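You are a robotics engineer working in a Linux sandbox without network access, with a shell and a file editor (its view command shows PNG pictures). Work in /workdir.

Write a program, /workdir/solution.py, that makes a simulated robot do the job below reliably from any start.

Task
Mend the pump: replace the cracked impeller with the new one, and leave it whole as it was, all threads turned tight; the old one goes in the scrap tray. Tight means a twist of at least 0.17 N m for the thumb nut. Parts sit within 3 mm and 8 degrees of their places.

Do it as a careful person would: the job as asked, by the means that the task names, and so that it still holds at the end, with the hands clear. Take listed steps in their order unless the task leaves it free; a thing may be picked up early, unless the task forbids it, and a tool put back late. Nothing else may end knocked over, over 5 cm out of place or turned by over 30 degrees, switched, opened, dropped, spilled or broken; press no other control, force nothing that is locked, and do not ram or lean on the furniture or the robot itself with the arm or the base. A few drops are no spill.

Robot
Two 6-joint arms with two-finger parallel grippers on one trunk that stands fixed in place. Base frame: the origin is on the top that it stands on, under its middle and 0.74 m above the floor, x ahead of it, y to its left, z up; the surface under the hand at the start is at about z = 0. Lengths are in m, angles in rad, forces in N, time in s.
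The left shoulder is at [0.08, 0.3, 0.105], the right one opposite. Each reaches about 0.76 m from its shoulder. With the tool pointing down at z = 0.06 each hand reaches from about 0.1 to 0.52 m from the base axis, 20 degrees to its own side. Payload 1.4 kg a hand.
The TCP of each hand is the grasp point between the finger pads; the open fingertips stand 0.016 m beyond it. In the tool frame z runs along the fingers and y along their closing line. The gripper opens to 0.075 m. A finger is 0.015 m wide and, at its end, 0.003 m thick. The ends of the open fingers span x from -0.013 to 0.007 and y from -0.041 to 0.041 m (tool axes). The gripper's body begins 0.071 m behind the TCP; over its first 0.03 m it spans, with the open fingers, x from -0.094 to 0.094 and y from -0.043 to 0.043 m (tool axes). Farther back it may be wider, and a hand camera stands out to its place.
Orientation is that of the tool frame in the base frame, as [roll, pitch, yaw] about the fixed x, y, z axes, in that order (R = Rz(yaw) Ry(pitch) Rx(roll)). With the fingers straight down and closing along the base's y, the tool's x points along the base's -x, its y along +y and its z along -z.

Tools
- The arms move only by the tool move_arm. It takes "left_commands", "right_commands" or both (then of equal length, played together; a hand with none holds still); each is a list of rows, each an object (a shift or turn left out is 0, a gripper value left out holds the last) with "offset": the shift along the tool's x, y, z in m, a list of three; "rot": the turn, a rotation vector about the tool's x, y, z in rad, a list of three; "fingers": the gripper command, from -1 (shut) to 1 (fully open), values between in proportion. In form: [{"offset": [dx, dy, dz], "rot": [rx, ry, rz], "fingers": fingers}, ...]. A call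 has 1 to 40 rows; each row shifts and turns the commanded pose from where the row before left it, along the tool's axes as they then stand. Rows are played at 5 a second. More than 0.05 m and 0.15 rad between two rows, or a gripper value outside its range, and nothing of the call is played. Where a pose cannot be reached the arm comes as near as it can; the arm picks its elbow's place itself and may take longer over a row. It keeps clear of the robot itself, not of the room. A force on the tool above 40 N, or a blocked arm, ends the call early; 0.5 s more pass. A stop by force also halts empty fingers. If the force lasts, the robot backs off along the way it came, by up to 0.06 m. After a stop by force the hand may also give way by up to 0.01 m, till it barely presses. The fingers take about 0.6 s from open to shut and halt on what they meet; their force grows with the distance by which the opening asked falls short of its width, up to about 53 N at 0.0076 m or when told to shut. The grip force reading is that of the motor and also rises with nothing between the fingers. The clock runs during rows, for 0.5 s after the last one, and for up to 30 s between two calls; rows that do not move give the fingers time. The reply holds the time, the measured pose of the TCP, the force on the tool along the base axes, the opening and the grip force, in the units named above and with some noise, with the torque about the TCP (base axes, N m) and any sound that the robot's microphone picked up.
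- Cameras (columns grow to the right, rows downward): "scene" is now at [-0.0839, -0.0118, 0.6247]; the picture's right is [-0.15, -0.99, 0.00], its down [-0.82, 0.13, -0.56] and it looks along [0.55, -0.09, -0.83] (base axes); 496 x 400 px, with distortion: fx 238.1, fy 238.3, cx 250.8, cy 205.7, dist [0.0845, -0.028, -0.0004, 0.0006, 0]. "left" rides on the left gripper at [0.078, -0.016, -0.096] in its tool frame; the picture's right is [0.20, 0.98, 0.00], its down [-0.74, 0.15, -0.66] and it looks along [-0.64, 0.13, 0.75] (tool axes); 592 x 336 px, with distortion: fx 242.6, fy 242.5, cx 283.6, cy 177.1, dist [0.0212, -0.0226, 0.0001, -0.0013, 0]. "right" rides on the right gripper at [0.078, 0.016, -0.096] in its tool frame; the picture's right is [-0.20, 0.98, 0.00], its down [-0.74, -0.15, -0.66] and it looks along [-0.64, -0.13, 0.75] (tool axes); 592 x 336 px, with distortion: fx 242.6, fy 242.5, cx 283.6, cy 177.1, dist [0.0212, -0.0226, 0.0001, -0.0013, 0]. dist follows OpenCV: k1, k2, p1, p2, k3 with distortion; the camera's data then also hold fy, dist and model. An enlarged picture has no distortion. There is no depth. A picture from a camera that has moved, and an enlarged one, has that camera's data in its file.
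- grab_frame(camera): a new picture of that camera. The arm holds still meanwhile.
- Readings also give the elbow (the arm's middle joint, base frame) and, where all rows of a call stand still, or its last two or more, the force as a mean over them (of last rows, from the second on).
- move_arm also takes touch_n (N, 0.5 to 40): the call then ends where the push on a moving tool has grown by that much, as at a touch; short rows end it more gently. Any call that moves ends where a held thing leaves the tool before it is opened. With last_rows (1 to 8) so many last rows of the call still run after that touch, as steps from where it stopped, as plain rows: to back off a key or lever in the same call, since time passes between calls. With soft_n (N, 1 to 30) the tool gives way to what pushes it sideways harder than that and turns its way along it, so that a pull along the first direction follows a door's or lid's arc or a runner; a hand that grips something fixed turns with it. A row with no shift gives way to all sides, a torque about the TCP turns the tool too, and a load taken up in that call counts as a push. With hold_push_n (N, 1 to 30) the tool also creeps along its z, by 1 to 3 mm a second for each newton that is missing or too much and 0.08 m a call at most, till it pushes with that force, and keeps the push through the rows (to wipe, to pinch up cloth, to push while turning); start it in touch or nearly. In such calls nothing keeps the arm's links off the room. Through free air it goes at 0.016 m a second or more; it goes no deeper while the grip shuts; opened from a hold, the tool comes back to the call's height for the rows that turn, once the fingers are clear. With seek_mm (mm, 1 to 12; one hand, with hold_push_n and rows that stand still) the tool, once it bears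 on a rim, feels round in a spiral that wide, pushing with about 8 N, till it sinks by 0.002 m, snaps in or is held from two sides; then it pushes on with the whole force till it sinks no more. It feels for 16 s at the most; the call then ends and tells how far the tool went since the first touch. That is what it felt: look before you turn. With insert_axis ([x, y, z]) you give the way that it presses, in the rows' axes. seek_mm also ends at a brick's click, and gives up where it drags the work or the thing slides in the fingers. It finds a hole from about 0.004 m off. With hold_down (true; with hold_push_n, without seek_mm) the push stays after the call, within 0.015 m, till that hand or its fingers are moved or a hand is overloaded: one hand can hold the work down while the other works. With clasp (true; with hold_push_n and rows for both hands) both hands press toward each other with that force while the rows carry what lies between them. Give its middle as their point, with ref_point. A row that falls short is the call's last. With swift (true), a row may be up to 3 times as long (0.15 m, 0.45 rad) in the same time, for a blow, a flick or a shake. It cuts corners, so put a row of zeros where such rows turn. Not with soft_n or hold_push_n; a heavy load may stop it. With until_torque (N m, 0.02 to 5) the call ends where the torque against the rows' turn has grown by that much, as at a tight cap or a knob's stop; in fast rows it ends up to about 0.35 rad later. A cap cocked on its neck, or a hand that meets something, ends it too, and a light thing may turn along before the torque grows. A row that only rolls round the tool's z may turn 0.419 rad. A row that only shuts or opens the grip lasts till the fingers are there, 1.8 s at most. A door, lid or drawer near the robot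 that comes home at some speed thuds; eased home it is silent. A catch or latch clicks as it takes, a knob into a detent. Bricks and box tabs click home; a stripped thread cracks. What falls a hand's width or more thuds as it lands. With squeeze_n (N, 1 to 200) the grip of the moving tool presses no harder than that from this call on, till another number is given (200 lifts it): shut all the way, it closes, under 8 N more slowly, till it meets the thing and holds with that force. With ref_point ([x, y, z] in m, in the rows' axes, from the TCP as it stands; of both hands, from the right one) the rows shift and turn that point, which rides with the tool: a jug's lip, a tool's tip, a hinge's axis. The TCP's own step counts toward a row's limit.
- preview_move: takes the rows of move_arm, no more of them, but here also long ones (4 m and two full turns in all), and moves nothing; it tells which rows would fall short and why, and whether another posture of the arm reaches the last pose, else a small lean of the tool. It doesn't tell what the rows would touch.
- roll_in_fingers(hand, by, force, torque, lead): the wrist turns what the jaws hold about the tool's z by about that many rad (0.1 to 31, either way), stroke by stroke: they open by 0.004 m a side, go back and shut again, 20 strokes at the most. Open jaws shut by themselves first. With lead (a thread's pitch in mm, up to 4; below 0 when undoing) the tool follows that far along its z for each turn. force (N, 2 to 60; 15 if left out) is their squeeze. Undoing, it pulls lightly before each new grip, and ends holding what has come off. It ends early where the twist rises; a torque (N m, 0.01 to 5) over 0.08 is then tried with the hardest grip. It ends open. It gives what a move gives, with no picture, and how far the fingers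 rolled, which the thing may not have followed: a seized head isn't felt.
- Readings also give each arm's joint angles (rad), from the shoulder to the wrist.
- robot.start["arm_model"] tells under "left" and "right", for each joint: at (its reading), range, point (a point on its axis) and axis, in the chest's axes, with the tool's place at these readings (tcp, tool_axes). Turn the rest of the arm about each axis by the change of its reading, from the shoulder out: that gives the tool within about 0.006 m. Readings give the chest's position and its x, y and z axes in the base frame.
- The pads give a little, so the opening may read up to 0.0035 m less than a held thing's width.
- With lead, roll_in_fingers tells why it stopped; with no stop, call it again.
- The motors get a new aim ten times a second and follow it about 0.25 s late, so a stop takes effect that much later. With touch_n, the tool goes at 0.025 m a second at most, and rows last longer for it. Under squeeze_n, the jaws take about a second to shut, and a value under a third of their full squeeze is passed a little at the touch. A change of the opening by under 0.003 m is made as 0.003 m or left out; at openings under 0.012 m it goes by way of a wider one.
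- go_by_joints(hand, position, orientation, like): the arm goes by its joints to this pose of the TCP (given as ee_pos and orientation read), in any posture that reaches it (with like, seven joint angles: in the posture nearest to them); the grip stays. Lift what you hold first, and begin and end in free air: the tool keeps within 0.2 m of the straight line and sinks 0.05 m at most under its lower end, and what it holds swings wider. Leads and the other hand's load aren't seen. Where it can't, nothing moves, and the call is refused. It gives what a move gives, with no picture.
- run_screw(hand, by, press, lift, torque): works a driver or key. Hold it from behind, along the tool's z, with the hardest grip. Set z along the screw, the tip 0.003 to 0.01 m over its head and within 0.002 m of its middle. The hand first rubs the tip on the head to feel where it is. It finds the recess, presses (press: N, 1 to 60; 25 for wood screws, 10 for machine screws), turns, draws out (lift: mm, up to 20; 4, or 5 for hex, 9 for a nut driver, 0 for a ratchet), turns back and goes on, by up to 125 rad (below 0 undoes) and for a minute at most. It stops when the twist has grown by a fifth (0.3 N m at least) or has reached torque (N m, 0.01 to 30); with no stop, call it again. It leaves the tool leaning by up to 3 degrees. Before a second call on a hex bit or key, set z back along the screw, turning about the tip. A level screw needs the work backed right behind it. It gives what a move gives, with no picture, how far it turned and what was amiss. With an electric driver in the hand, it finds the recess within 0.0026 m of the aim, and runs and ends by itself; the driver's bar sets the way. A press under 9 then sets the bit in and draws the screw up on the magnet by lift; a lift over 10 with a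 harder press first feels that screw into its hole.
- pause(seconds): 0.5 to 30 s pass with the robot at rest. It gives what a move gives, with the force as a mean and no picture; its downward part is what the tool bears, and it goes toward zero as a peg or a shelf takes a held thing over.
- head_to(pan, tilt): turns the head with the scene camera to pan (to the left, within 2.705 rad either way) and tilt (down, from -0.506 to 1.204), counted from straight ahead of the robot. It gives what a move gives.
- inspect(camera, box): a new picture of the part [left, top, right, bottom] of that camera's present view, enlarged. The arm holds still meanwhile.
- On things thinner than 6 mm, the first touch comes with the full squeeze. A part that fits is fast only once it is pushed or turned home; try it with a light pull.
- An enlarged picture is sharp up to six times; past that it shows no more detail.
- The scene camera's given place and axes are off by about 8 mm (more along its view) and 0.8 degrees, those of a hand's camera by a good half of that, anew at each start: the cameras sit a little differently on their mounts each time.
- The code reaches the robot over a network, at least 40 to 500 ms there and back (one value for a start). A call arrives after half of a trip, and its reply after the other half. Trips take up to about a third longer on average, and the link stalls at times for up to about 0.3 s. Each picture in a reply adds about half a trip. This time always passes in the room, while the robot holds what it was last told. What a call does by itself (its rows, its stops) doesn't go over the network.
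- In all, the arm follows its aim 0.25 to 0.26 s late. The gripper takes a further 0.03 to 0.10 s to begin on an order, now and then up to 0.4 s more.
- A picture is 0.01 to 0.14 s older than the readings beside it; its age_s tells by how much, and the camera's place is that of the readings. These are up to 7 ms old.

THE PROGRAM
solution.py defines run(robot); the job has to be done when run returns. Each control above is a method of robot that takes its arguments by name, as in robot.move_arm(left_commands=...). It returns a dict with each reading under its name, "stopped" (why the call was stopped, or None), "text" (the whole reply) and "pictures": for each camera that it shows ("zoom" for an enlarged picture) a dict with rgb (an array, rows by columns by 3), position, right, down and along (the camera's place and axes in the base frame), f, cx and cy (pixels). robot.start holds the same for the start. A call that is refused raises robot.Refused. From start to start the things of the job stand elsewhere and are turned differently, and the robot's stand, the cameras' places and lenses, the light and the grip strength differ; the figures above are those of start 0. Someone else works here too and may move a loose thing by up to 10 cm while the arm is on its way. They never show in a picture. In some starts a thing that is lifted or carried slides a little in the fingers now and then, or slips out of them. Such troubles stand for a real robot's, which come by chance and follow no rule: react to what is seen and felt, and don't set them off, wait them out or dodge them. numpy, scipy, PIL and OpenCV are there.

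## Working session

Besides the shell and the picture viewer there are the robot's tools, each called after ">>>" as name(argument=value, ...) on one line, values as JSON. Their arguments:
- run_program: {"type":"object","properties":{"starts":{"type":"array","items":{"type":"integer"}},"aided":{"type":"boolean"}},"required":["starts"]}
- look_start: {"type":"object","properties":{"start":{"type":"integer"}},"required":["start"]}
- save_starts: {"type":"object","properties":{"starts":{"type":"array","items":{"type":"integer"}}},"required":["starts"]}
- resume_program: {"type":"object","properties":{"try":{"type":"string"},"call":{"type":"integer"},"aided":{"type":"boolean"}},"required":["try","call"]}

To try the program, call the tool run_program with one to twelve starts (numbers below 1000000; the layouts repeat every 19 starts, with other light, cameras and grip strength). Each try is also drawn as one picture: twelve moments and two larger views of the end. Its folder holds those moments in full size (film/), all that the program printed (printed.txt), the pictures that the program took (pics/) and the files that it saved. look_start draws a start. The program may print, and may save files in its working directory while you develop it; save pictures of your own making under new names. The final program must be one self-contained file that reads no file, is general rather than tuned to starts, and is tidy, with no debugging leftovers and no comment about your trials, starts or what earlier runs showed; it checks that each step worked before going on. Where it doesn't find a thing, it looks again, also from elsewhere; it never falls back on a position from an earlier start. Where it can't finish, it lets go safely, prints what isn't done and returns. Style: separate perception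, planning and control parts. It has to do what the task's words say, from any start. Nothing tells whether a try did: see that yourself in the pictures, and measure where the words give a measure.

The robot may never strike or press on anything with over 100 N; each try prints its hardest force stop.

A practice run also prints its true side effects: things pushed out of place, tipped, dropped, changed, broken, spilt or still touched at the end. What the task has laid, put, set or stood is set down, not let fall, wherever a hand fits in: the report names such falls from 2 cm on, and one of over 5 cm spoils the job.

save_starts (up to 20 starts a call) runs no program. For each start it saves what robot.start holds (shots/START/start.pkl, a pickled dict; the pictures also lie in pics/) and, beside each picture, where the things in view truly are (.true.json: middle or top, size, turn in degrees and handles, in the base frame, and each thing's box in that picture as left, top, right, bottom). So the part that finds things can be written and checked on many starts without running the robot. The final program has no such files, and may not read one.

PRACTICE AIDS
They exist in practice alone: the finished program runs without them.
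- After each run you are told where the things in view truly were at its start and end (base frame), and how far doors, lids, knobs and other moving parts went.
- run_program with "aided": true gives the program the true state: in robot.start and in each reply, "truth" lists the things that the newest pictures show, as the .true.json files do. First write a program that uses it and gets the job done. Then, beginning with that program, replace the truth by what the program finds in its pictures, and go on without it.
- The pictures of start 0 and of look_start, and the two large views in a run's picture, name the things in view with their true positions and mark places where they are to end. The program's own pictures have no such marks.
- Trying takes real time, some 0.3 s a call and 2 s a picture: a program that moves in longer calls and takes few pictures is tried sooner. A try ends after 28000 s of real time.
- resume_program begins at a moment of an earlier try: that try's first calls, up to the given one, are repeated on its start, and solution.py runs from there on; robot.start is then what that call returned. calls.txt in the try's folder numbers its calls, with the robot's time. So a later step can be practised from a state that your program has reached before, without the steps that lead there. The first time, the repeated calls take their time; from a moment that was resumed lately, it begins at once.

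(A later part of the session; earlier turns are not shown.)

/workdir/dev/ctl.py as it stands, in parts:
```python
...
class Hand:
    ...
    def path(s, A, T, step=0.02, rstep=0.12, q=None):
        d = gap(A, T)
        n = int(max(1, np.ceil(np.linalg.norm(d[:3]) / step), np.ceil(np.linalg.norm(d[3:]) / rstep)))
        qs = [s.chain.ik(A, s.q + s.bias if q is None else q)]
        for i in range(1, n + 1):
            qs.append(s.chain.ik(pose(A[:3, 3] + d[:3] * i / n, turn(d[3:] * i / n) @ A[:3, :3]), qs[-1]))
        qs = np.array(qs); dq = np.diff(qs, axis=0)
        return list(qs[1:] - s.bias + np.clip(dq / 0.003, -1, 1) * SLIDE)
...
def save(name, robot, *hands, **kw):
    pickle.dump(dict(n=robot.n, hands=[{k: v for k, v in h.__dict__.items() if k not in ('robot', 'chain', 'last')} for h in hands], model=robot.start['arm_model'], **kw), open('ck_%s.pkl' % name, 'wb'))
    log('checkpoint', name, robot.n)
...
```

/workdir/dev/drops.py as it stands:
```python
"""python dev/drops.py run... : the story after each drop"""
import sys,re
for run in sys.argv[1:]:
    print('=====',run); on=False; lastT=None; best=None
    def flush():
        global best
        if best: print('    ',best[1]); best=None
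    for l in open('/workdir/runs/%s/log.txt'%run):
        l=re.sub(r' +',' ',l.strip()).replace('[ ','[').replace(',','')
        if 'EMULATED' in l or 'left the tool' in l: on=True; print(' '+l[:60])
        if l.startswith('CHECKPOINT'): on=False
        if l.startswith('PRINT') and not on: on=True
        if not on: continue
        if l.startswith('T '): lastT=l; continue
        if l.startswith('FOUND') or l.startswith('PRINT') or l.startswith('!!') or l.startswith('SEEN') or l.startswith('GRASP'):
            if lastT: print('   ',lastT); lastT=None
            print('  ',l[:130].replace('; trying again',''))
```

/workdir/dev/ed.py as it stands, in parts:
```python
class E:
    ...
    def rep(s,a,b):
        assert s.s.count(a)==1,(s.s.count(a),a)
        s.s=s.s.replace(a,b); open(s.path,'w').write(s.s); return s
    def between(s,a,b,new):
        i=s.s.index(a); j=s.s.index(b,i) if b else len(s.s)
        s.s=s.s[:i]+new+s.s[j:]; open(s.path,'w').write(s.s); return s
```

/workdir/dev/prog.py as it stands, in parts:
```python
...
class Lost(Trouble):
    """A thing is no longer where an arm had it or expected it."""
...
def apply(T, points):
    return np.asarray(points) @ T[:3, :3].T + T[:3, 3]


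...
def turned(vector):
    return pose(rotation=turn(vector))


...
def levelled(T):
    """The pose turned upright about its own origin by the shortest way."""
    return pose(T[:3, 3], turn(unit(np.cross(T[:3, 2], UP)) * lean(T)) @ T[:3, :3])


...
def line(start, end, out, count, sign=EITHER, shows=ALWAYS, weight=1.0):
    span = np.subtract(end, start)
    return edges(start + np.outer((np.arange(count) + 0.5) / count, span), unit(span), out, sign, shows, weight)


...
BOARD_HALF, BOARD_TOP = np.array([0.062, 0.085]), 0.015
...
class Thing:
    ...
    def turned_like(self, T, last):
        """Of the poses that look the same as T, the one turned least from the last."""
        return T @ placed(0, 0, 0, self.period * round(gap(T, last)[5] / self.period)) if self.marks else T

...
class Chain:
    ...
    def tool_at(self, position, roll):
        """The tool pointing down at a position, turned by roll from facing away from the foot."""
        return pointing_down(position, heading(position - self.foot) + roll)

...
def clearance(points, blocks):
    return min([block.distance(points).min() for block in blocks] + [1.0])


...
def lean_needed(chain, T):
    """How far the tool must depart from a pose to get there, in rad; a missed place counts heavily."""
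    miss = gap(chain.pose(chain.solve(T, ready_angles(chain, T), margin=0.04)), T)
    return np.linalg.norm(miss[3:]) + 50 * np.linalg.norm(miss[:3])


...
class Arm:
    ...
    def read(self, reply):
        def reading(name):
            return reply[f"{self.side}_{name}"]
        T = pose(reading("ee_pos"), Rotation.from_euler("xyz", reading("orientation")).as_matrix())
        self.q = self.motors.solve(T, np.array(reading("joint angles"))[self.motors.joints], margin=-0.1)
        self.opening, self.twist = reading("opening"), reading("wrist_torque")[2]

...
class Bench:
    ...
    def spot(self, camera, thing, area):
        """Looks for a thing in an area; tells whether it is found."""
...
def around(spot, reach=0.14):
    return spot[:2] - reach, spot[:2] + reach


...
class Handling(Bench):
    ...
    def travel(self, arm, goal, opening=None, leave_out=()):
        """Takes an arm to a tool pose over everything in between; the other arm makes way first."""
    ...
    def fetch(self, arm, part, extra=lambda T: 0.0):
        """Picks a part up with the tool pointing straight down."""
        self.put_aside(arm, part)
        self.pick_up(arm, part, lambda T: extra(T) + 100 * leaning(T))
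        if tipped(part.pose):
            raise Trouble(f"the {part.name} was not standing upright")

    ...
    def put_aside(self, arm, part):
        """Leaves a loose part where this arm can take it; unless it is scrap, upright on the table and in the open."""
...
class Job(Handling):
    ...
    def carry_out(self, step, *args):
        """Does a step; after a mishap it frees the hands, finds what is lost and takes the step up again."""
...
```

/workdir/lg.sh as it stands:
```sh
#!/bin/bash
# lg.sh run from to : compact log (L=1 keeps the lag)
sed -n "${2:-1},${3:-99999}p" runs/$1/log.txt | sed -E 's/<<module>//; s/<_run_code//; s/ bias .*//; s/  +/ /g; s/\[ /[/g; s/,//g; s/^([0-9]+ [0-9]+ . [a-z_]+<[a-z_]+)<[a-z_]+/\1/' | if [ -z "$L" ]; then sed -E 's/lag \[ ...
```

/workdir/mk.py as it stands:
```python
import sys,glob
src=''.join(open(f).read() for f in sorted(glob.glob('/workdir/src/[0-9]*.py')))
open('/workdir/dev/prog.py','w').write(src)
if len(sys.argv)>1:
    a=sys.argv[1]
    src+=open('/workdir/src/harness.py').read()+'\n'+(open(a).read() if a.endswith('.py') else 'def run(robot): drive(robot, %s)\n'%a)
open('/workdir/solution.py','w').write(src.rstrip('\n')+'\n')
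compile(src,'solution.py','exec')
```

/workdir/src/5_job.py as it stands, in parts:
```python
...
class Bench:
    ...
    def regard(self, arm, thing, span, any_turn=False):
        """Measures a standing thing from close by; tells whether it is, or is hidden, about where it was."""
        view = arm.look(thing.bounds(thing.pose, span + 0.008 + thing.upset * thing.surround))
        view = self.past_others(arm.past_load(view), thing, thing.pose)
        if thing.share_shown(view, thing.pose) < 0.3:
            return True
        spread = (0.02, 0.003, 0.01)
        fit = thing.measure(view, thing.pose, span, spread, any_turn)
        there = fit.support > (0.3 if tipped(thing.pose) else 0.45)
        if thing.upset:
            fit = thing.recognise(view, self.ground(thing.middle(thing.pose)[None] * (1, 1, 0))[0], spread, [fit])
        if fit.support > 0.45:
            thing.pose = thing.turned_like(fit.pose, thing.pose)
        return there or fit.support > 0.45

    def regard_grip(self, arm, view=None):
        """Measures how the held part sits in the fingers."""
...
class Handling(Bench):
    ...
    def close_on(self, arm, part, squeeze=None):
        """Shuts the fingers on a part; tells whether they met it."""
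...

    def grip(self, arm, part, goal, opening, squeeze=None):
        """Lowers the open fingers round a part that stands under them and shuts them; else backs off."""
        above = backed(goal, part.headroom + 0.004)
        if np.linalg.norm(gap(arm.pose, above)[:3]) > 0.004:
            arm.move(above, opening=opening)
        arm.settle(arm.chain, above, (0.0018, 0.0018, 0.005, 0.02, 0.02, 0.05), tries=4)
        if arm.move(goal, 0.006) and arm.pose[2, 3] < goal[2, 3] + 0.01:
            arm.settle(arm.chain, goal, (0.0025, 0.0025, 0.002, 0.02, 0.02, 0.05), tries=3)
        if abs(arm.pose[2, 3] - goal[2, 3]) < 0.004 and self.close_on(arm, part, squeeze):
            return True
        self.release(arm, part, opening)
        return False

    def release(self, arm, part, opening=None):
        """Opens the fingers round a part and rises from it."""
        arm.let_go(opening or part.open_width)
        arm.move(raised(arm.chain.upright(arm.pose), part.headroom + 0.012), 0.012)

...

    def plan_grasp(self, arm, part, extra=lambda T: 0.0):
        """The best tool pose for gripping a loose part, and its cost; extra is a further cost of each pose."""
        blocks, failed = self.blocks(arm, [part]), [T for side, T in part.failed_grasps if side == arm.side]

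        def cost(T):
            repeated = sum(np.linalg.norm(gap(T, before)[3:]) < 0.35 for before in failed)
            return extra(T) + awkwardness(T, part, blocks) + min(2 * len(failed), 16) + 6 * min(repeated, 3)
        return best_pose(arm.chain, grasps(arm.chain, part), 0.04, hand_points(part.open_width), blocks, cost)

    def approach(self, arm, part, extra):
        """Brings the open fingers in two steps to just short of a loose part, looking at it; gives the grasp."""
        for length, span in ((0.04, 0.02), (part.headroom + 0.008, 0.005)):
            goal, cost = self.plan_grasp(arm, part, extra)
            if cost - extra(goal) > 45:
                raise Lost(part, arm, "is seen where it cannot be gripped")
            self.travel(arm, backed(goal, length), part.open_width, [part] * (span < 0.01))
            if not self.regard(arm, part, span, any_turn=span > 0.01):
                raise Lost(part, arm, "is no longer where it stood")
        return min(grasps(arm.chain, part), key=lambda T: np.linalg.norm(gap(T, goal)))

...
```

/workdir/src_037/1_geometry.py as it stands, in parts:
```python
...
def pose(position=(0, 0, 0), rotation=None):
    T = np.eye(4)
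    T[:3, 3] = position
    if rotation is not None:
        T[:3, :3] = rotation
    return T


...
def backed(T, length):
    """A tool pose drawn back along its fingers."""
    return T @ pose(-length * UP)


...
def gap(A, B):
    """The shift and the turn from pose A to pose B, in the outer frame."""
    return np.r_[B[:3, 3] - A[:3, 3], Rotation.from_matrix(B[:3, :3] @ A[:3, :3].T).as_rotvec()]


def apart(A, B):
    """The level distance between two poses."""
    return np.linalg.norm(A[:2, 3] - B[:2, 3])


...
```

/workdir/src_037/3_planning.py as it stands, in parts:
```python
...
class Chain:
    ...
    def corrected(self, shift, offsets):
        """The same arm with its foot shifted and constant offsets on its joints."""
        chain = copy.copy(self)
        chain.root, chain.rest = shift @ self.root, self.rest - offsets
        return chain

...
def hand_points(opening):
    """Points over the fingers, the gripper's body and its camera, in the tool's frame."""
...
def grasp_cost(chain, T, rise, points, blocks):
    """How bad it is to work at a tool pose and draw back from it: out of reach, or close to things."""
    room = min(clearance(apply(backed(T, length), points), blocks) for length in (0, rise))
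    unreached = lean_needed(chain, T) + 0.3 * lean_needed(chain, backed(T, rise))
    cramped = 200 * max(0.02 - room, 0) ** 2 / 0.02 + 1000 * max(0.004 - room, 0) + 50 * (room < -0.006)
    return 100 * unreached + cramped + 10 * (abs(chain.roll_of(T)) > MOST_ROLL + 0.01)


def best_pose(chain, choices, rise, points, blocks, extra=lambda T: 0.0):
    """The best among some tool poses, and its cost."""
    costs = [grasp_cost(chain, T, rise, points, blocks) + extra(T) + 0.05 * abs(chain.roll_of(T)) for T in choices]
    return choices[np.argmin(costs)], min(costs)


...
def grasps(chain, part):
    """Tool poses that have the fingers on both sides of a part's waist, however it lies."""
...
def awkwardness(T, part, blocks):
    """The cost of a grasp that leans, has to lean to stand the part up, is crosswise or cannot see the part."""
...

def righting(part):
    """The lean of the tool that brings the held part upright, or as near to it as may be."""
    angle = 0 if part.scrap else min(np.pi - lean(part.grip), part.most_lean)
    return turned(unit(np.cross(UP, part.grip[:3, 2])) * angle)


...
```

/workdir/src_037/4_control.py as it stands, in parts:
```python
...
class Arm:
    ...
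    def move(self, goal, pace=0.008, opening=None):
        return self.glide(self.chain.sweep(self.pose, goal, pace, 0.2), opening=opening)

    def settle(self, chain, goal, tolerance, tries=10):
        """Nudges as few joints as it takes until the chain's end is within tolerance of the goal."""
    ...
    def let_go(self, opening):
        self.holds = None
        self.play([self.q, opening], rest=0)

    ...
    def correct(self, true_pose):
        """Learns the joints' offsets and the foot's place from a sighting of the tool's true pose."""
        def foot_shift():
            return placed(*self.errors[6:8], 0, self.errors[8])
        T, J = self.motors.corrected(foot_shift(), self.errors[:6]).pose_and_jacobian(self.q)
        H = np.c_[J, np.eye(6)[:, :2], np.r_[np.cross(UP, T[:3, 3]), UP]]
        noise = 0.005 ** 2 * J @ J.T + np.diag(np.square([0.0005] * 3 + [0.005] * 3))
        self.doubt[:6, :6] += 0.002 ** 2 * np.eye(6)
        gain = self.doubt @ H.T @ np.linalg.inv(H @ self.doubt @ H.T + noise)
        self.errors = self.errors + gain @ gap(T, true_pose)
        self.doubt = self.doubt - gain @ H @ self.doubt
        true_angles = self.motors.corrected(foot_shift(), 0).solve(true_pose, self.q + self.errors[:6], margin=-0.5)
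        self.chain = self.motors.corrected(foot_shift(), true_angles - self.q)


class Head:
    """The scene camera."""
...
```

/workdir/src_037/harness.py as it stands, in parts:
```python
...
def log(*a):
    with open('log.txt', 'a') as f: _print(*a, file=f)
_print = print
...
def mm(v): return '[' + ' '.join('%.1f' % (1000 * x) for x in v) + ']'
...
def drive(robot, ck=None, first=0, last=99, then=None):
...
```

```bash
cd /workdir; python - <<'E'
import sys; sys.path.insert(0,'dev')
from ed import E
e=E('src/4_control.py')
e.rep('''        """Learns the joints' offsets and the foot's place from a sighting of the tool's true pose."""
''','''        """Learns the joints' offsets and the foot's place from a sighting of the tool's true pose.

        A joint's range holds for its true angle as well as for its reading, so an offset narrows it."""
''')
e.rep('''        self.chain = self.motors.corrected(foot_shift(), true_angles - self.q)
''','''        self.chain = self.motors.corrected(foot_shift(), true_angles - self.q)
        self.chain.low = self.motors.low - self.errors[:6].clip(None, 0)
        self.chain.high = self.motors.high - self.errors[:6].clip(0)
''')
e=E('src/5_job.py')
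e.between('''    def grip(self, arm, part, goal''','''    def release(''','''    def lower_fingers(self, arm, goal, opening=None):
        """Brings the open fingers down to a grasp; tells whether they got there."""
        if arm.move(goal, 0.006, opening) and arm.pose[2, 3] < goal[2, 3] + 0.007:
            arm.settle(arm.chain, goal, (0.0025, 0.0025, 0.002, 0.02, 0.02, 0.05), tries=3)
        return abs(arm.pose[2, 3] - goal[2, 3]) < 0.004

    def grip(self, arm, part, goal, opening, squeeze=None):
        """Lowers the open fingers round a part that stands under them and shuts them; else backs off.

        Where a finger lands on something beside the part, they go on less widely open."""
        above = backed(goal, part.headroom + 0.004)
        if np.linalg.norm(gap(arm.pose, above)[:3]) > 0.004:
            arm.move(above, opening=opening)
        arm.settle(arm.chain, above, (0.0018, 0.0018, 0.005, 0.02, 0.02, 0.05), tries=4)
        down = self.lower_fingers(arm, goal)
        if not down:
            opening = part.width + 0.005
            arm.let_go(opening)
            down = self.lower_fingers(arm, goal)
        if down and self.close_on(arm, part, squeeze):
            return True
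        self.release(arm, part, opening)
        return False

''')
e.rep("def lower_fingers(self, arm, goal, opening=None):","def lower_fingers(self, arm, goal):")
e.rep("arm.move(goal, 0.006, opening) and","arm.move(goal, 0.006) and")
e.between('''    def plan_grasp(''','''    def approach(''','''    def plan_grasp(self, arm, part, extra=lambda T: 0.0):
        """The best tool pose for gripping a loose part, and its cost; extra is a further cost of each pose."""
        blocks = self.blocks(arm, [part])

        def cost(T):
            return extra(T) + awkwardness(T, part, blocks) + reluctance(T, arm.side, part.failed_grasps)
        return best_pose(arm.chain, grasps(arm.chain, part), 0.04, hand_points(part.open_width), blocks, cost)

''')
e.rep('''            goal, cost = self.plan_grasp(arm, part, extra)
            if cost - extra(goal) > 45:
''','''            goal, _ = self.plan_grasp(arm, part, extra)
            if grasp_cost(arm.chain, goal, 0.04, hand_points(part.open_width), self.blocks(arm, [part])) > 40:
''')
e.rep('''            thing.pose = thing.turned_like(fit.pose, thing.pose)
''','''            thing.pose = thing.turned_like(fit.pose, thing.pose)
        if fit.support > 0.74:
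            thing.decoys = [decoy for decoy in thing.decoys if apart(decoy, fit.pose) > 0.012]
''')
e=E('src/3_planning.py')
e.rep('''def righting(part):''','''def reluctance(T, side, failures):
    """The cost of a grasp for being like failed ones: by the same arm, turned alike or closing along the same line."""
    own = [before for failed_side, before in failures if failed_side == side]
    turned_alike = sum(np.linalg.norm(gap(T, before)[3:]) < 0.35 for before in own)
    same_line = sum(abs(T[:3, 1] @ before[:3, 1]) > 0.9 for _, before in failures)
    return 2 * min(len(own), 8) + 6 * min(turned_alike, 3) + 12 * np.clip(same_line - 1, 0, 2)


def righting(part):''')
E
grep -n 'def apart' -A4 src/1_geometry.py; grep -n 'decoys' src/*.py | cut -c1-150; grep CHECKPOINT runs/038_start143/log.txt runs/037_start129/log.txt | cut -d/ -f2- | tr '\n' ' '
```

```text
77:def apart(A, B):
78-    """The level distance between two poses."""
79-    return np.linalg.norm(A[:2, 3] - B[:2, 3])
80-
81-
src/2_perception.py:525:        self.name, self.pose, self.upset, self.decoys = name, None, False, []
src/5_job.py:130:        misled = sum(apart(fit.pose, decoy) < 0.012 for decoy in thing.decoys)
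src/5_job.py:196:            thing.decoys = [decoy for decoy in thing.decoys if apart(decoy, fit.pose) > 0.012]
src/5_job.py:410:        part.decoys.append(part.pose)
src/5_job.py:414:                part.decoys, part.failed_grasps = [], []
038_start143/log.txt:CHECKPOINT 0 call 20 038_start143/log.txt:CHECKPOINT 1 call 73 038_start143/log.txt:CHECKPOINT 2 call 126 037_start129/log.txt:CHECKPOINT 0 call 20 037_start129/log.txt:CHECKPOINT 1 call 75 037_start129/log.txt:CHECKPOINT 2 call 129 037_start129/log.txt:CHECKPOINT 3 call 182 037_start129/log.txt:CHECKPOINT 4 call 207 037_start129/log.txt:CHECKPOINT 5 call 240 037_start129/log.txt:CHECKPOINT 6 call 287 037_start129/log.txt:CHECKPOINT 7 call 333 037_start129/log.txt:CHECKPOINT 8 call 392 037_start129/log.txt:CHECKPOINT 9 call 449 037_start129/log.txt:CHECKPOINT 10 call 835 037_start129/log.txt:CHECKPOINT 11 call 853 037_start129/log.txt:CHECKPOINT 12 call 867 037_start129/log.txt:CHECKPOINT 13 call 886 037_start129/log.txt:CHECKPOINT 14 call 888 
```

```bash
cd /workdir; python mk.py; python dev/lint.py; python mk.py "ck='038_start143/ck_2.pkl', first=3, last=4"
```

```text
once: ['__add__']
2100 lines; >120: 0 >130: 0 max 120
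```

>>> resume_program(try="038_start143", call=126, aided=true)

```text
start 143: the program ran to its end; ended at 435 s after 127 calls; force stops 0; side effects: none; picture: runs/041_start143/film.png
truly, at the start (base frame, m): new impeller middle [0.287, 0.192, 0.019], turned 144.0 degrees; pump cover middle [0.33, 0.052, 0.085], turned -90.0 degrees; thumb nut middle [0.371, 0.052, 0.084], turned -90.0 degrees; thumb nut middle [0.309, 0.088, 0.084], turned -90.0 degrees; thumb nut middle [0.31, 0.016, 0.084], turned -90.0 degrees; scrap top [0.23, -0.159, 0.004], turned -67.0 degrees; pump leaflet middle [0.523, 0.147, 0.133], turned -94.0 degrees; scrap tray middle [0.23, -0.159, 0.014], turned -67.0 degrees
truly, at the end (base frame, m): new impeller middle [0.287, 0.192, 0.019], turned 144.0 degrees; pump cover middle [0.324, 0.31, 0.013], turned 8.0 degrees; thumb nut middle [0.216, 0.039, 0.008], turned -118.0 degrees; thumb nut middle [0.217, 0.114, 0.008], turned -132.0 degrees; thumb nut middle [0.212, -0.033, 0.008], turned 58.0 degrees; cracked impeller middle [0.33, 0.052, 0.069], turned -90.0 degrees; scrap top [0.23, -0.159, 0.004], turned -67.0 degrees; scrap tray middle [0.23, -0.159, 0.014], turned -67.0 degrees; pump leaflet middle [0.523, 0.147, 0.133], turned -94.0 degrees
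the thumb nut 3 slipped out of the fingers; trying again
```

```bash
cd /workdir; python dev/drops.py 041_start143 | cut -c1-130 | head -24;  N=$(grep -n -m1 'FOUND' runs/041_start143/log.txt | cut -d: -f1); ./lg.sh 041_start143 $((N)) $((N+50)) | cut -c1-145 | grep -v -e corrected -e ' fit ' | head -16; python mk.py "last=14"
```

```text
===== 041_start143
 !! 169 move_arm stopped in row 8 (left hand): the held thing
   !! 169 move_arm stopped in row 8 (left hand): the held thing left the tool; the commanded pose is now the measured one heard: t
   PRINT the thumb nut 3 slipped out of the fingers
   FOUND head 41 0.72 [169.9 -67.1 11.3] lean 90 to -113
   SEEN l True 44 0.35 [169.3 -67.4 14.0] lean 89 to -113
   SEEN l True 50 0.35 [167.8 -67.6 14.4] lean 90 to -113
    T thumb nut (0.169 -0.079 0.011) -24.0 90
   GRASP l True 0.0215 [164.0 -77.0 26.1] lean 180 to -79
    T thumb nut (0.214 -0.036 0.01) 54.0 52
   SEEN l True 57 0.20 [207.3 -27.2 1.9] lean 53 to -49
   SEEN l True 63 0.19 [204.3 -27.1 5.2] lean 52 to -49
   SEEN l True 69 0.13 [204.3 -27.1 5.2] lean 52 to -49
    T thumb nut (0.213 -0.037 0.01) 53.0 54
   GRASP l True 0.0216 [209.1 -33.1 22.9] lean 180 to 117
    T thumb nut (0.212 -0.033 0.008) 58.0 0
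   SEEN l True 76 0.92 [208.4 -27.8 0.2] lean 0 to 108
FOUND head 41 0.72 [169.9 -67.1 11.3] lean 90 to -113
188 343 l travel<travel [170.7 -67.0 58.8] [-4.9 -11.4] roll -0.73 f [1.4 -3.7 0.5] mz 0.04 w 0.043
SEEN l True 44 0.35 [169.3 -67.4 14.0] lean 89 to -113
191 348 l travel<travel [165.5 -77.3 42.0] [0.1 -0.3] roll -0.71 f [-0.3 -0.8 1.1] mz -0.03 w 0.043
SEEN l True 50 0.35 [167.8 -67.6 14.4] lean 90 to -113
193 352 l move<grip [163.1 -77.5 36.0] [0.1 0.0] roll -0.71 f [1.3 0.2 1.5] mz -0.01 w 0.043
194 353 l move<lower_fingers [164.2 -77.1 25.9] [-0.1 -0.2] roll -0.71 f [-0.2 -0.2 0.9] mz 0.05 w 0.043
 T thumb nut (0.169 -0.079 0.011) -24.0 90
195 354 l shut<close_on [164.0 -77.0 26.1] [0.0 -0.1] roll -0.71 f [-0.1 -0.2 -0.3] mz -0.02 w 0.0215
GRASP l True 0.0215 [164.0 -77.0 26.1] lean 180 to -79
 T thumb nut (0.169 -0.078 0.023) -24.0 90
196 355 l move<pick_up [163.9 -76.2 37.9] [-0.2 0.5] roll -0.71 f [0.1 -0.3 -0.8] mz 0.0 w 0.0215 part [167.9 -66.8 26.3]
 T thumb nut (0.214 -0.032 0.028) 54.0 53
198 360 l travel<travel [205.8 -25.6 40.4] [25.8 -23.4] roll 0.39 f [1.6 -2.9 -0.1] mz 0.0 w 0.0215 part [205.0 -24.9 24.9]
 T thumb nut (0.214 -0.031 0.012) 54.0 53
200 362 l move<set_down [206.5 -24.2 23.6] [25.5 -23.1] roll 0.37 f [0.2 -0.3 0.8] mz 0.03 w 0.0215 part [204.9 -22.7 7.7]
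```

```bash
cd /workdir; cat > dev/x_143.py <<'E'
def again(job):
    for arm in job.arms: arm.read(job.head.robot.start); arm.command = None; arm.holds = None
    nut = job.nuts[2]; nut.fitted, nut.pose, nut.upset = False, None, True; job.away = []
    _print(job.spot(job.head, nut, around(np.array([0.25, -0.04, 0]))))
    job.carry_out(job.unscrew, nut)
def run(robot): drive(robot, ck='038_start143/ck_2.pkl', first=1, last=0, then=again)
E
python mk.py dev/x_143.py; sed -n 186,190p runs/038_start143/calls.txt
```

```text
186 334.7 s move_arm
187 334.8 s inspect
188 335.6 s inspect
189 340.1 s go_by_joints
190 345.2 s move_arm
```

>>> resume_program(try="038_start143", call=188, aided=true)

```text
start 143: the program ran to its end; ended at 338 s after 2 calls; force stops 0; side effects: none; picture: runs/042_start143/film.png
truly, at the start (base frame, m): new impeller middle [0.287, 0.192, 0.019], turned 144.0 degrees; pump cover middle [0.33, 0.052, 0.085], turned -90.0 degrees; thumb nut middle [0.371, 0.052, 0.084], turned -90.0 degrees; thumb nut middle [0.309, 0.088, 0.084], turned -90.0 degrees; thumb nut middle [0.31, 0.016, 0.084], turned -90.0 degrees; scrap top [0.23, -0.159, 0.004], turned -67.0 degrees; pump leaflet middle [0.523, 0.147, 0.133], turned -94.0 degrees; scrap tray middle [0.23, -0.159, 0.014], turned -67.0 degrees
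truly, at the end (base frame, m): new impeller middle [0.287, 0.192, 0.019], turned 144.0 degrees; pump cover middle [0.331, 0.052, 0.085], turned -90.0 degrees; thumb nut middle [0.216, 0.039, 0.008], turned -118.0 degrees; thumb nut middle [0.217, 0.114, 0.008], turned -132.0 degrees; thumb nut middle [0.224, -0.03, 0.008], turned -83.0 degrees; scrap top [0.23, -0.159, 0.004], turned -67.0 degrees; pump leaflet middle [0.523, 0.147, 0.133], turned -94.0 degrees; scrap tray middle [0.23, -0.159, 0.014], turned -67.0 degrees
True
```

```bash
cd /workdir; cat > dev/x_edge.py <<'E'
def stress(job):
    rng = np.random.default_rng(int(abs(job.pump[0, 3]) * 1e6))
    arm, nut = job.worker, job.nuts[0]
    for k in range(5):
        state = []
        def step():
            if not state:
                job.fetch(arm, nut)
                while True:
                    axis, side = rng.integers(2), rng.choice([-1, 1])
                    p = rng.uniform(-1.1, 1.1, 2) * BOARD_HALF; p[axis] = side * (BOARD_HALF[axis] + rng.uniform(0.012, 0.02))
                    spot = apply(job.pump, np.r_[p, 0.028])
                    tool = backed(arm.chain.tool_at(spot, rng.uniform(-1.9, 1.9)) @ turned([0, rng.choice([-1, 1]) * rng.uniform(0.6, 0.95), 0]), 0.0137)
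                    if lean_needed(arm.chain, tool) < 0.02 and clearance(apply(tool, hand_points(0.034)), job.blocks(arm, [nut])) > 0.003: break
                job.travel(arm, tool); nut.pose = levelled(arm.pose @ nut.grip)
                arm.let_go(0.034); arm.move(backed(arm.pose, 0.03))
                state.append(job.head.robot.n); log('=== DROP', k, mm(p))
                raise Lost(nut, arm, 'was dropped')
            job.put_aside(arm, nut)
            job.fetch(arm, nut); job.put_aside(arm, nut)
        try:
            job.carry_out(step); _print('ok', job.head.robot.n - state[0], end='; ')
        except Trouble as t:
            _print('FAILED', k, t); return
def print(*a): log('PRINT', *a)
def run(robot): drive(robot, last=1, then=stress)
E
python mk.py dev/x_edge.py; grep -n 'BOARD_HALF *[,=]' src/*.py | head -2
```

```text
src/2_perception.py:365:BOARD_HALF, BOARD_TOP = np.array([0.062, 0.085]), 0.015
src/2_perception.py:375:    (x, y), z, lists = BOARD_HALF, BOARD_TOP, []
```

>>> run_program(starts=[139,143,129,144,145,146,147,148], aided=true)

```text
start 139: the program ran to its end; ended at 478 s after 283 calls; force stops 2, the hardest at 51 N; side effects: none; picture: runs/043_start139/film.png
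truly, at the start (base frame, m): new impeller middle [0.22, 0.118, 0.019], turned -64.0 degrees; pump cover middle [0.33, 0.002, 0.085], turned -90.0 degrees; thumb nut middle [0.371, 0.002, 0.084], turned -90.0 degrees; thumb nut middle [0.309, 0.038, 0.084], turned -90.0 degrees; thumb nut middle [0.31, -0.034, 0.084], turned -90.0 degrees; scrap top [0.271, -0.19, 0.004], turned -59.0 degrees; scrap tray middle [0.271, -0.19, 0.014], turned -59.0 degrees; pump leaflet middle [0.566, 0.015, 0.133], turned -99.0 degrees
truly, at the end (base frame, m): new impeller middle [0.22, 0.118, 0.019], turned -64.0 degrees; pump cover middle [0.33, 0.002, 0.085], turned -90.0 degrees; thumb nut middle [0.196, 0.037, 0.008], turned -4.0 degrees; thumb nut middle [0.31, -0.034, 0.084], turned -90.0 degrees; scrap top [0.271, -0.19, 0.004], turned -59.0 degrees; scrap tray middle [0.271, -0.19, 0.014], turned -59.0 degrees; pump leaflet middle [0.566, 0.015, 0.133], turned -99.0 degrees
ok 62; FAILED 1 the left arm is blocked

start 143: the program ran to its end; ended at 691 s after 465 calls; force stops 0; side effects: none; picture: runs/043_start143/film.png
truly, at the start (base frame, m): new impeller middle [0.287, 0.192, 0.019], turned 144.0 degrees; pump cover middle [0.33, 0.052, 0.085], turned -90.0 degrees; thumb nut middle [0.371, 0.052, 0.084], turned -90.0 degrees; thumb nut middle [0.309, 0.088, 0.084], turned -90.0 degrees; thumb nut middle [0.31, 0.016, 0.084], turned -90.0 degrees; scrap top [0.23, -0.159, 0.004], turned -67.0 degrees; pump leaflet middle [0.523, 0.147, 0.133], turned -94.0 degrees; scrap tray middle [0.23, -0.159, 0.014], turned -67.0 degrees
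truly, at the end (base frame, m): new impeller middle [0.285, 0.198, 0.019], turned 134.0 degrees; pump cover middle [0.33, 0.052, 0.085], turned -90.0 degrees; thumb nut middle [0.216, 0.039, 0.008], turned -149.0 degrees; thumb nut middle [0.309, 0.088, 0.084], turned -90.0 degrees; scrap top [0.23, -0.159, 0.004], turned -67.0 degrees; scrap tray middle [0.23, -0.159, 0.014], turned -67.0 degrees; pump leaflet middle [0.523, 0.147, 0.133], turned -94.0 degrees
ok 56; ok 62; ok 67; ok 89; ok 49;

start 129: the program ran to its end; ended at 1066 s after 593 calls; force stops 0; side effects: none; picture: runs/043_start129/film.png
truly, at the start (base frame, m): new impeller middle [0.218, 0.215, 0.019], turned -125.0 degrees; pump cover middle [0.23, 0.052, 0.085], turned -90.0 degrees; thumb nut middle [0.271, 0.052, 0.084], turned -90.0 degrees; thumb nut middle [0.209, 0.088, 0.084], turned -90.0 degrees; thumb nut middle [0.21, 0.016, 0.084], turned -90.0 degrees; scrap top [0.164, -0.137, 0.004], turned -65.0 degrees; scrap tray middle [0.164, -0.137, 0.014], turned -65.0 degrees; pump leaflet middle [0.446, -0.077, 0.133], turned -101.0 degrees
truly, at the end (base frame, m): new impeller middle [0.22, 0.212, 0.019], turned -123.0 degrees; pump cover middle [0.23, 0.052, 0.085], turned -90.0 degrees; thumb nut middle [0.292, 0.185, 0.008], turned 78.0 degrees; thumb nut middle [0.209, 0.088, 0.084], turned -90.0 degrees; thumb nut middle [0.209, 0.016, 0.084], turned -90.0 degrees; scrap top [0.164, -0.137, 0.004], turned -65.0 degrees; scrap tray middle [0.164, -0.137, 0.014], turned -65.0 degrees; pump leaflet middle [0.455, -0.081, 0.133], turned -102.0 degrees
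ok 58; ok 97; ok 99; ok 48; ok 148;

start 144: the program ran to its end; ended at 1613 s after 854 calls; force stops 0; side effects: none; picture: runs/043_start144/film.png
truly, at the start (base frame, m): new impeller middle [0.176, -0.084, 0.019], turned 94.0 degrees; pump cover middle [0.28, 0.002, 0.085], turned -90.0 degrees; thumb nut middle [0.321, 0.002, 0.084], turned -90.0 degrees; thumb nut middle [0.259, 0.038, 0.084], turned -90.0 degrees; thumb nut middle [0.26, -0.034, 0.084], turned -90.0 degrees; scrap top [0.265, -0.207, 0.004], turned -97.0 degrees; scrap tray middle [0.265, -0.207, 0.014], turned -97.0 degrees; pump leaflet middle [0.512, 0.056, 0.133], turned -70.0 degrees
truly, at the end (base frame, m): new impeller middle [0.17, -0.085, 0.019], turned 88.0 degrees; pump cover middle [0.28, 0.002, 0.085], turned -90.0 degrees; thumb nut middle [0.283, 0.147, 0.008], turned 20.0 degrees; thumb nut middle [0.259, 0.038, 0.084], turned -90.0 degrees; thumb nut middle [0.259, -0.034, 0.084], turned -90.0 degrees; scrap top [0.265, -0.207, 0.004], turned -97.0 degrees; scrap tray middle [0.265, -0.207, 0.014], turned -97.0 degrees; pump leaflet middle [0.52, 0.059, 0.133], turned -69.0 degrees
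ok 48; ok 86; ok 174; ok 354; ok 50;

start 145: the program ran to its end; ended at 628 s after 445 calls; force stops 0; side effects: none; picture: runs/043_start145/film.png
truly, at the start (base frame, m): new impeller middle [0.232, 0.062, 0.019], turned 178.0 degrees; pump cover middle [0.23, -0.098, 0.085], turned -90.0 degrees; thumb nut middle [0.271, -0.098, 0.084], turned -90.0 degrees; thumb nut middle [0.209, -0.062, 0.084], turned -90.0 degrees; thumb nut middle [0.21, -0.134, 0.084], turned -90.0 degrees; scrap top [0.259, -0.335, 0.004], turned -74.0 degrees; scrap tray middle [0.259, -0.335, 0.014], turned -74.0 degrees; pump leaflet middle [0.468, -0.198, 0.133], turned -98.0 degrees
truly, at the end (base frame, m): new impeller middle [0.232, 0.062, 0.019], turned 178.0 degrees; pump cover middle [0.23, -0.098, 0.085], turned -90.0 degrees; thumb nut middle [0.149, 0.031, 0.008], turned 52.0 degrees; thumb nut middle [0.209, -0.062, 0.084], turned -90.0 degrees; thumb nut middle [0.21, -0.134, 0.084], turned -90.0 degrees; scrap tray middle [0.259, -0.335, 0.014], turned -74.0 degrees; pump leaflet middle [0.468, -0.198, 0.133], turned -98.0 degrees
ok 58; ok 58; ok 78; ok 58; ok 52;

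start 146: the program ran to its end; ended at 628 s after 417 calls; force stops 0; side effects: none; picture: runs/043_start146/film.png
truly, at the start (base frame, m): new impeller middle [0.197, 0.198, 0.019], turned -48.0 degrees; pump cover middle [0.33, -0.048, 0.085], turned -90.0 degrees; thumb nut middle [0.371, -0.048, 0.084], turned -90.0 degrees; thumb nut middle [0.309, -0.012, 0.084], turned -90.0 degrees; thumb nut middle [0.31, -0.084, 0.084], turned -90.0 degrees; scrap top [0.305, -0.292, 0.004], turned -118.0 degrees; scrap tray middle [0.305, -0.292, 0.014], turned -118.0 degrees; pump leaflet middle [0.561, -0.084, 0.133], turned -100.0 degrees
truly, at the end (base frame, m): new impeller middle [0.197, 0.198, 0.019], turned -48.0 degrees; pump cover middle [0.33, -0.048, 0.085], turned -90.0 degrees; thumb nut middle [0.212, -0.037, 0.008], turned 147.0 degrees; thumb nut middle [0.309, -0.012, 0.084], turned -90.0 degrees; thumb nut middle [0.309, -0.084, 0.084], turned -90.0 degrees; scrap top [0.305, -0.292, 0.004], turned -118.0 degrees; scrap tray middle [0.305, -0.292, 0.014], turned -118.0 degrees; pump leaflet middle [0.561, -0.084, 0.133], turned -100.0 degrees
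ok 54; ok 54; ok 65; ok 48; ok 48;

start 147: the program ran to its end; ended at 687 s after 433 calls; force stops 0; side effects: none; picture: runs/043_start147/film.png
truly, at the start (base frame, m): new impeller middle [0.251, 0.176, 0.019], turned 28.0 degrees; pump cover middle [0.33, -0.048, 0.085], turned -90.0 degrees; thumb nut middle [0.371, -0.048, 0.084], turned -90.0 degrees; thumb nut middle [0.309, -0.012, 0.084], turned -90.0 degrees; thumb nut middle [0.31, -0.084, 0.084], turned -90.0 degrees; scrap top [0.24, -0.238, 0.004], turned -102.0 degrees; scrap tray middle [0.24, -0.238, 0.014], turned -102.0 degrees; pump leaflet middle [0.532, 0.06, 0.133], turned -90.0 degrees
truly, at the end (base frame, m): new impeller middle [0.251, 0.176, 0.019], turned 28.0 degrees; pump cover middle [0.33, -0.048, 0.085], turned -90.0 degrees; thumb nut middle [0.214, -0.05, 0.008], turned -143.0 degrees; thumb nut middle [0.309, -0.012, 0.084], turned -90.0 degrees; thumb nut middle [0.309, -0.084, 0.084], turned -90.0 degrees; scrap top [0.24, -0.238, 0.004], turned -102.0 degrees; scrap tray middle [0.24, -0.238, 0.014], turned -102.0 degrees; pump leaflet middle [0.532, 0.06, 0.133], turned -90.0 degrees
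ok 58; ok 47; ok 64; ok 64; ok 59;

start 148: the program ran to its end; ended at 731 s after 478 calls; force stops 0; side effects: none; picture: runs/043_start148/film.png
truly, at the start (base frame, m): new impeller middle [0.218, 0.215, 0.019], turned -125.0 degrees; pump cover middle [0.23, 0.052, 0.085], turned -90.0 degrees; thumb nut middle [0.271, 0.052, 0.084], turned -90.0 degrees; thumb nut middle [0.209, 0.088, 0.084], turned -90.0 degrees; thumb nut middle [0.21, 0.016, 0.084], turned -90.0 degrees; scrap top [0.164, -0.137, 0.004], turned -65.0 degrees; scrap tray middle [0.164, -0.137, 0.014], turned -65.0 degrees; pump leaflet middle [0.446, -0.077, 0.133], turned -101.0 degrees
truly, at the end (base frame, m): new impeller middle [0.218, 0.215, 0.019], turned -125.0 degrees; pump cover middle [0.23, 0.052, 0.085], turned -90.0 degrees; thumb nut middle [0.297, 0.194, 0.008], turned -114.0 degrees; thumb nut middle [0.209, 0.088, 0.084], turned -90.0 degrees; thumb nut middle [0.209, 0.016, 0.084], turned -90.0 degrees; scrap top [0.164, -0.137, 0.004], turned -65.0 degrees; scrap tray middle [0.164, -0.137, 0.014], turned -65.0 degrees; pump leaflet middle [0.452, -0.08, 0.133], turned -102.0 degrees
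ok 71; ok 71; ok 56; ok 50; ok 59;
```

```bash
cd /workdir; F=runs/043_start139/log.txt; N=$(grep -n -m1 '=== DROP 1' $F | cut -d: -f1); ./lg.sh 043_start139 $N | grep -v -e corrected -e ' fit ' | cut -c1-150 | tail -42
```

```text
 T thumb nut (0.209 -0.009 0.069) -15.0 27
!! 260 move_arm stopped in row 11 (left hand): the force on the tool passed its limit at 44 N (the readings are from after the stop); the commanded po
261 447 l move<set_down [212.1 -8.6 81.6] [-3.7 -41.1] roll 1.47 f [-0.6 -0.2 0.1] mz 0.0 w 0.0229 part [214.7 -12.2 64.0]
 T thumb nut (0.204 0.009 0.061) -11.0 35
262 448 l slide<set_down [207.5 7.6 74.3] [-5.6 -34.3] roll 1.62 f [-0.6 0.6 -2.2] mz 0.0 w 0.0229 part [208.5 7.1 56.2]
 T thumb nut (0.207 0.007 0.057) -11.0 35
263 450 l slide<set_down [209.4 5.6 70.3] [-5.3 -34.5] roll 1.62 f [-0.1 0.1 0.9] mz -0.06 w 0.0229 part [210.4 5.0 52.1]
 T thumb nut (0.206 0.008 0.051) -11.0 35
264 451 l slide<set_down [208.7 6.3 64.7] [-5.3 -34.4] roll 1.62 f [-0.2 -0.7 1.3] mz -0.03 w 0.0229 part [209.7 5.7 46.6]
 T thumb nut (0.207 0.008 0.046) -11.0 35
265 452 l slide<set_down [208.9 5.8 59.9] [-5.4 -34.4] roll 1.62 f [-0.5 1.1 2.3] mz 0.02 w 0.0229 part [209.9 5.2 41.8]
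 T thumb nut (0.207 0.008 0.042) -11.0 35
266 454 l slide<set_down [209.3 6.1 55.0] [-5.5 -34.4] roll 1.62 f [-0.1 0.3 1.2] mz 0.01 w 0.0229 part [210.2 5.5 36.9]
 T thumb nut (0.206 0.008 0.037) -11.0 35
267 455 l slide<set_down [209.0 6.2 50.1] [-5.5 -34.4] roll 1.62 f [-0.3 -0.3 1.0] mz -0.02 w 0.0229 part [209.9 5.6 32.0]
 T thumb nut (0.206 0.008 0.032) -11.0 35
268 456 l slide<set_down [209.0 6.3 45.4] [-5.3 -34.4] roll 1.62 f [0.1 0.6 1.3] mz 0.03 w 0.0229 part [209.9 5.7 27.3]
 T thumb nut (0.206 0.008 0.027) -11.0 35
269 458 l slide<set_down [208.2 6.2 40.6] [-5.5 -34.4] roll 1.62 f [0.4 0.8 0.4] mz -0.02 w 0.0229 part [209.2 5.6 22.4]
 T thumb nut (0.207 0.008 0.022) -11.0 35
270 459 l slide<set_down [209.3 6.0 35.3] [-5.4 -34.3] roll 1.62 f [0.0 -0.5 0.6] mz -0.01 w 0.0229 part [210.3 5.5 17.1]
 T thumb nut (0.206 0.008 0.016) -11.0 35
271 460 l slide<set_down [208.6 5.8 29.9] [-5.5 -34.3] roll 1.62 f [0.3 -0.6 0.4] mz -0.02 w 0.0229 part [209.5 5.3 11.7]
 T thumb nut (0.207 0.007 0.011) -11.0 35
272 462 l slide<set_down [209.5 5.6 24.5] [-5.5 -34.3] roll 1.62 f [0.3 -0.9 1.2] mz -0.02 w 0.0229 part [210.4 5.0 6.3]
 T thumb nut (0.208 0.005 0.011) -11.0 34
273 463 l slide<set_down [210.3 3.6 24.0] [-5.3 -35.0] roll 1.61 f [0.2 0.8 3.1] mz 0.03 w 0.0229 part [211.4 2.7 5.9]
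274 465 l slide<set_down [210.1 4.0 23.1] [-5.3 -35.1] roll 1.61 f [0.3 0.5 8.1] mz 0.01 w 0.0229 part [211.2 3.1 5.0]
275 466 l relax<slide [210.6 3.5 24.4] [-5.2 -35.3] roll 1.61 f [0.7 -0.4 -0.8] mz 0.01 w 0.0229 part [211.7 2.5 6.3]
 T thumb nut (0.21 0.01 0.008) -11.0 0
276 467 l let_go<release [214.2 0.5 27.1] [-4.5 -36.1] roll 1.59 f [-0.3 -1.5 0.1] mz 0.03 w 0.0428
 T thumb nut (0.198 0.034 0.008) -1.0 0
277 469 l move<release [202.1 36.7 23.1] [-5.2 8.3] roll 1.64 f [-0.1 11.7 -11.1] mz 0.76 w 0.0426
 T thumb nut (0.198 0.035 0.008) -1.0 0
SEEN l False 188 0.20 [210.9 -1.8 0.0] lean 0 to 80
PRINT the thumb nut 1 does not stand where it was put; trying again
279 472 l let_go<free_hands [200.3 39.8 23.2] [-5.8 9.1] roll 1.64 f [0.5 0.5 0.5] mz 0.04 w 0.0428
 T thumb nut (0.197 0.035 0.008) -3.0 0
280 474 l move<free_hands [199.2 39.9 26.5] [-7.0 9.0] roll 1.65 f [3.4 2.1 -17.5] mz -0.13 w 0.0437
 T thumb nut (0.196 0.037 0.008) -4.0 0
!! 282 move_arm stopped in row 6 (left hand): the force on the tool passed its limit at 51 N (the readings are from after the stop); the commanded pos
283 478 l travel<travel [187.2 48.9 36.0] [-11.2 9.7] roll 1.70 f [-0.4 1.0 -0.1] mz 0.0 w 0.0748
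```

```bash
cd /workdir; for s in 129 144 148; do echo == $s; grep -v -e corrected -e ' fit ' runs/043_start$s/log.txt | grep -B3 -A1 'T pump leaflet' | sed -E 's/lag \[[^]]*\] //; s/<<module>//' | cut -c1-150 | tail -n +3 | head -12; done
```

```text
== 129
      T scrap tray (0.164, -0.137, 0.014) -65.0 0
      T pump leaflet (0.446, -0.077, 0.133) -101.0 0
5 9 l travel<travel<meet_pump [202.5 96.1 143.2] [-0.1 0.3] roll -0.02 f [-0.6, 1.9, -0.2] mz -0.04 w 0.075
--
!! 117 move_arm None the left forearm leant on something, up to 4 N
117 227 l slide<set_down<put_aside [287.7 190.6 31.6] [-11.5 32.0] roll -0.77 f [-1.2, 3.2, 0.7] mz -0.01 w 0.0217 part [287.9 190.1 11.7]
      T thumb nut (0.296, 0.18, 0.011) -65.0 30
      T pump leaflet (0.449, -0.079, 0.133) -101.0 0
!! 118 move_arm None the left forearm leant on something, up to 6 N
--
180 334 l move<release<grip [259.4 164.3 48.4] [-0.1 0.2] roll -0.19 f [-2.3, 2.4, -0.9] mz 0.0 w 0.0284
182 339 l travel<travel<approach [266.7 159.0 61.6] [0.0 -0.0] roll 0.07 f [0.2, 0.4, 0.4] mz 0.01 w 0.0435
== 144
      T scrap tray (0.265, -0.207, 0.014) -97.0 0
      T pump leaflet (0.512, 0.056, 0.133) -70.0 0
5 9 l travel<travel<meet_pump [258.9 39.0 144.4] [-0.1 0.2] roll -0.01 f [-1.7, 3.1, -0.8] mz 0.0 w 0.0751
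--
157 302 l travel<travel<go_home [305.3 297.6 140.4] [-0.3 -0.2] roll 0.03 f [3.4, -1.4, 1.8] mz -0.02 w 0.0751
159 308 r travel<travel<approach [366.9 51.3 66.7] [-8.3 9.4] roll -1.68 f [0.5, 2.1, 0.9] mz -0.03 w 0.043
SEEN r True 62 0.90 [362.0 55.4 7.1] lean 47 to 122
      T pump leaflet (0.514, 0.056, 0.133) -70.0 0
162 314 r travel<travel<approach [363.8 55.1 49.1] [-16.7 18.3] roll -1.68 f [-2.1, -0.3, 3.5] mz -0.18 w 0.0428
SEEN r True 63 0.85 [362.1 54.6 5.0] lean 47 to 122
      T pump leaflet (0.515, 0.057, 0.133) -70.0 0
164 316 r move<grip<pick_up [361.8 55.0 44.4] [-16.9 18.1] roll -1.69 f [-3.0, -1.7, 4.6] mz -0.19 w 0.0428
== 148
      T scrap tray (0.164, -0.137, 0.014) -65.0 0
      T pump leaflet (0.446, -0.077, 0.133) -101.0 0
5 7 l travel<travel<meet_pump [210.3 87.4 143.4] [0.1 0.4] roll -0.02 f [-0.3, 2.8, -0.6] mz -0.03 w 0.075
--
      T thumb nut (0.299, 0.193, 0.021) -115.0 18
447 695 l travel<travel<carry_over [302.7 189.6 41.4] [-11.0 30.7] roll -0.74 f [-1.6, 1.7, -1.2] mz -0.04 w 0.0212 part [302.4 191.7 21.0]
      T thumb nut (0.302, 0.19, 0.016) -116.0 17
      T pump leaflet (0.45, -0.079, 0.133) -101.0 0
!! 449 move_arm None the left forearm leant on something, up to 7 N
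--
!! 450 move_arm None the left forearm leant on something, up to 7 N
450 698 l slide<set_down<put_aside [305.8 187.2 36.0] [-11.2 31.9] roll -0.76 f [-1.6, -0.3, 0.5] mz -0.05 w 0.0212 part [304.9 189.8 13.0]
```

```bash
cd /workdir; F=runs/043_start139/log.txt; N=$(grep -n -m1 '^!! 260' $F | cut -d: -f1); L=1 ./lg.sh 043_start139 $((N-22)) $N | grep -v -e corrected -e ' fit ' | cut -c1-175 | tail -14; grep -h 'leant\|struck\|rammed' runs/03[3478]_*/log.txt runs/043_*/log.txt | sed -E 's/^!! [0-9]+ //; s/[0-9]+ N/N/' | cut -c1-110 | sort | uniq -c; grep -c 'leant' runs/03[3478]_*/log.txt runs/043_*/log.txt | grep -v ':0'
```

```text
251 428 l travel<travel [264.0 101.3 38.6] [17.9 -16.5] roll -0.00 lag [-3 -19 22 -13 -8 -7] f [1.7 -1.5 0.5] mz 0.07 w 0.043
SEEN l True 181 0.39 [279.8 96.5 13.4] lean 91 to 179
253 432 l move<grip [262.3 102.4 34.0] [17.9 -16.5] roll 0.00 lag [-3 -11 13 -10 -3 0] f [1.1 -0.6 0.2] mz 0.02 w 0.043
254 433 l move<lower_fingers [265.1 99.8 22.2] [17.7 -16.5] roll -0.00 lag [-3 7 9 -9 -1 -1] f [-0.5 -0.5 1.3] mz 0.04 w 0.043
 T thumb nut (0.268 0.099 0.011) -93.0 90
255 435 l shut<close_on [264.9 99.5 22.4] [17.7 -16.5] roll 0.00 lag [-1 0 1 -1 -1 -1] f [0.4 -0.2 -0.5] mz -0.01 w 0.0229
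GRASP l True 0.0229 [264.9 99.5 22.4] lean 155 to -43
 T thumb nut (0.262 0.105 0.022) -93.0 90
256 436 l move<pick_up [258.7 105.5 33.6] [17.5 -16.3] roll -0.00 lag [0 -9 -17 9 0 0] f [0.7 -0.3 -2.1] mz 0.03 w 0.0229 part [273.0 102.0 24.4]
 T thumb nut (0.208 -0.008 0.07) -15.0 29
 T thumb nut (0.31 0.038 0.084) -90.0 0
258 443 l travel<travel [212.4 -7.1 80.0] [-5.1 -38.8] roll 1.50 lag [-10 67 48 -24 45 21] f [-8.6 7.9 18.4] mz 1.38 w 0.0229 part [213.7 -8.8 62.8]
 T thumb nut (0.209 -0.009 0.069) -15.0 27
!! 260 move_arm stopped in row 11 (left hand): the force on the tool passed its limit at 44 N (the readings are from after the stop); the commanded pose is now the measured on
     12 move_arm None the left forearm leant on something, up to N
runs/043_start129/log.txt:7
runs/043_start148/log.txt:5
```

```bash
cd /workdir; ls runs/043_start139/film; python - <<'E'
from PIL import Image
import glob
fs=sorted(glob.glob('/workdir/runs/043_start139/film/*'))
ims=[Image.open(f).convert('RGB') for f in fs[-3:]]
print([i.size for i in ims],fs[-3:])
W=sum(i.size[0] for i in ims); H=max(i.size[1] for i in ims)
m=Image.new('RGB',(W,H)); x=0
for i in ims: m.paste(i,(x,0)); x+=i.size[0]
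m.thumbnail((1500,700)); m.save('/tmp/a.png')
E
```

```text
00_0s.png
01_20s.png
02_45s.png
03_69s.png
04_101s.png
05_134s.png
06_167s.png
07_209s.png
08_265s.png
09_315s.png
10_393s.png
11_478s.png
[(640, 400), (640, 400), (640, 400)] ['/workdir/runs/043_start139/film/09_315s.png', '/workdir/runs/043_start139/film/10_393s.png', '/workdir/runs/043_start139/film/11_478s.png']
```

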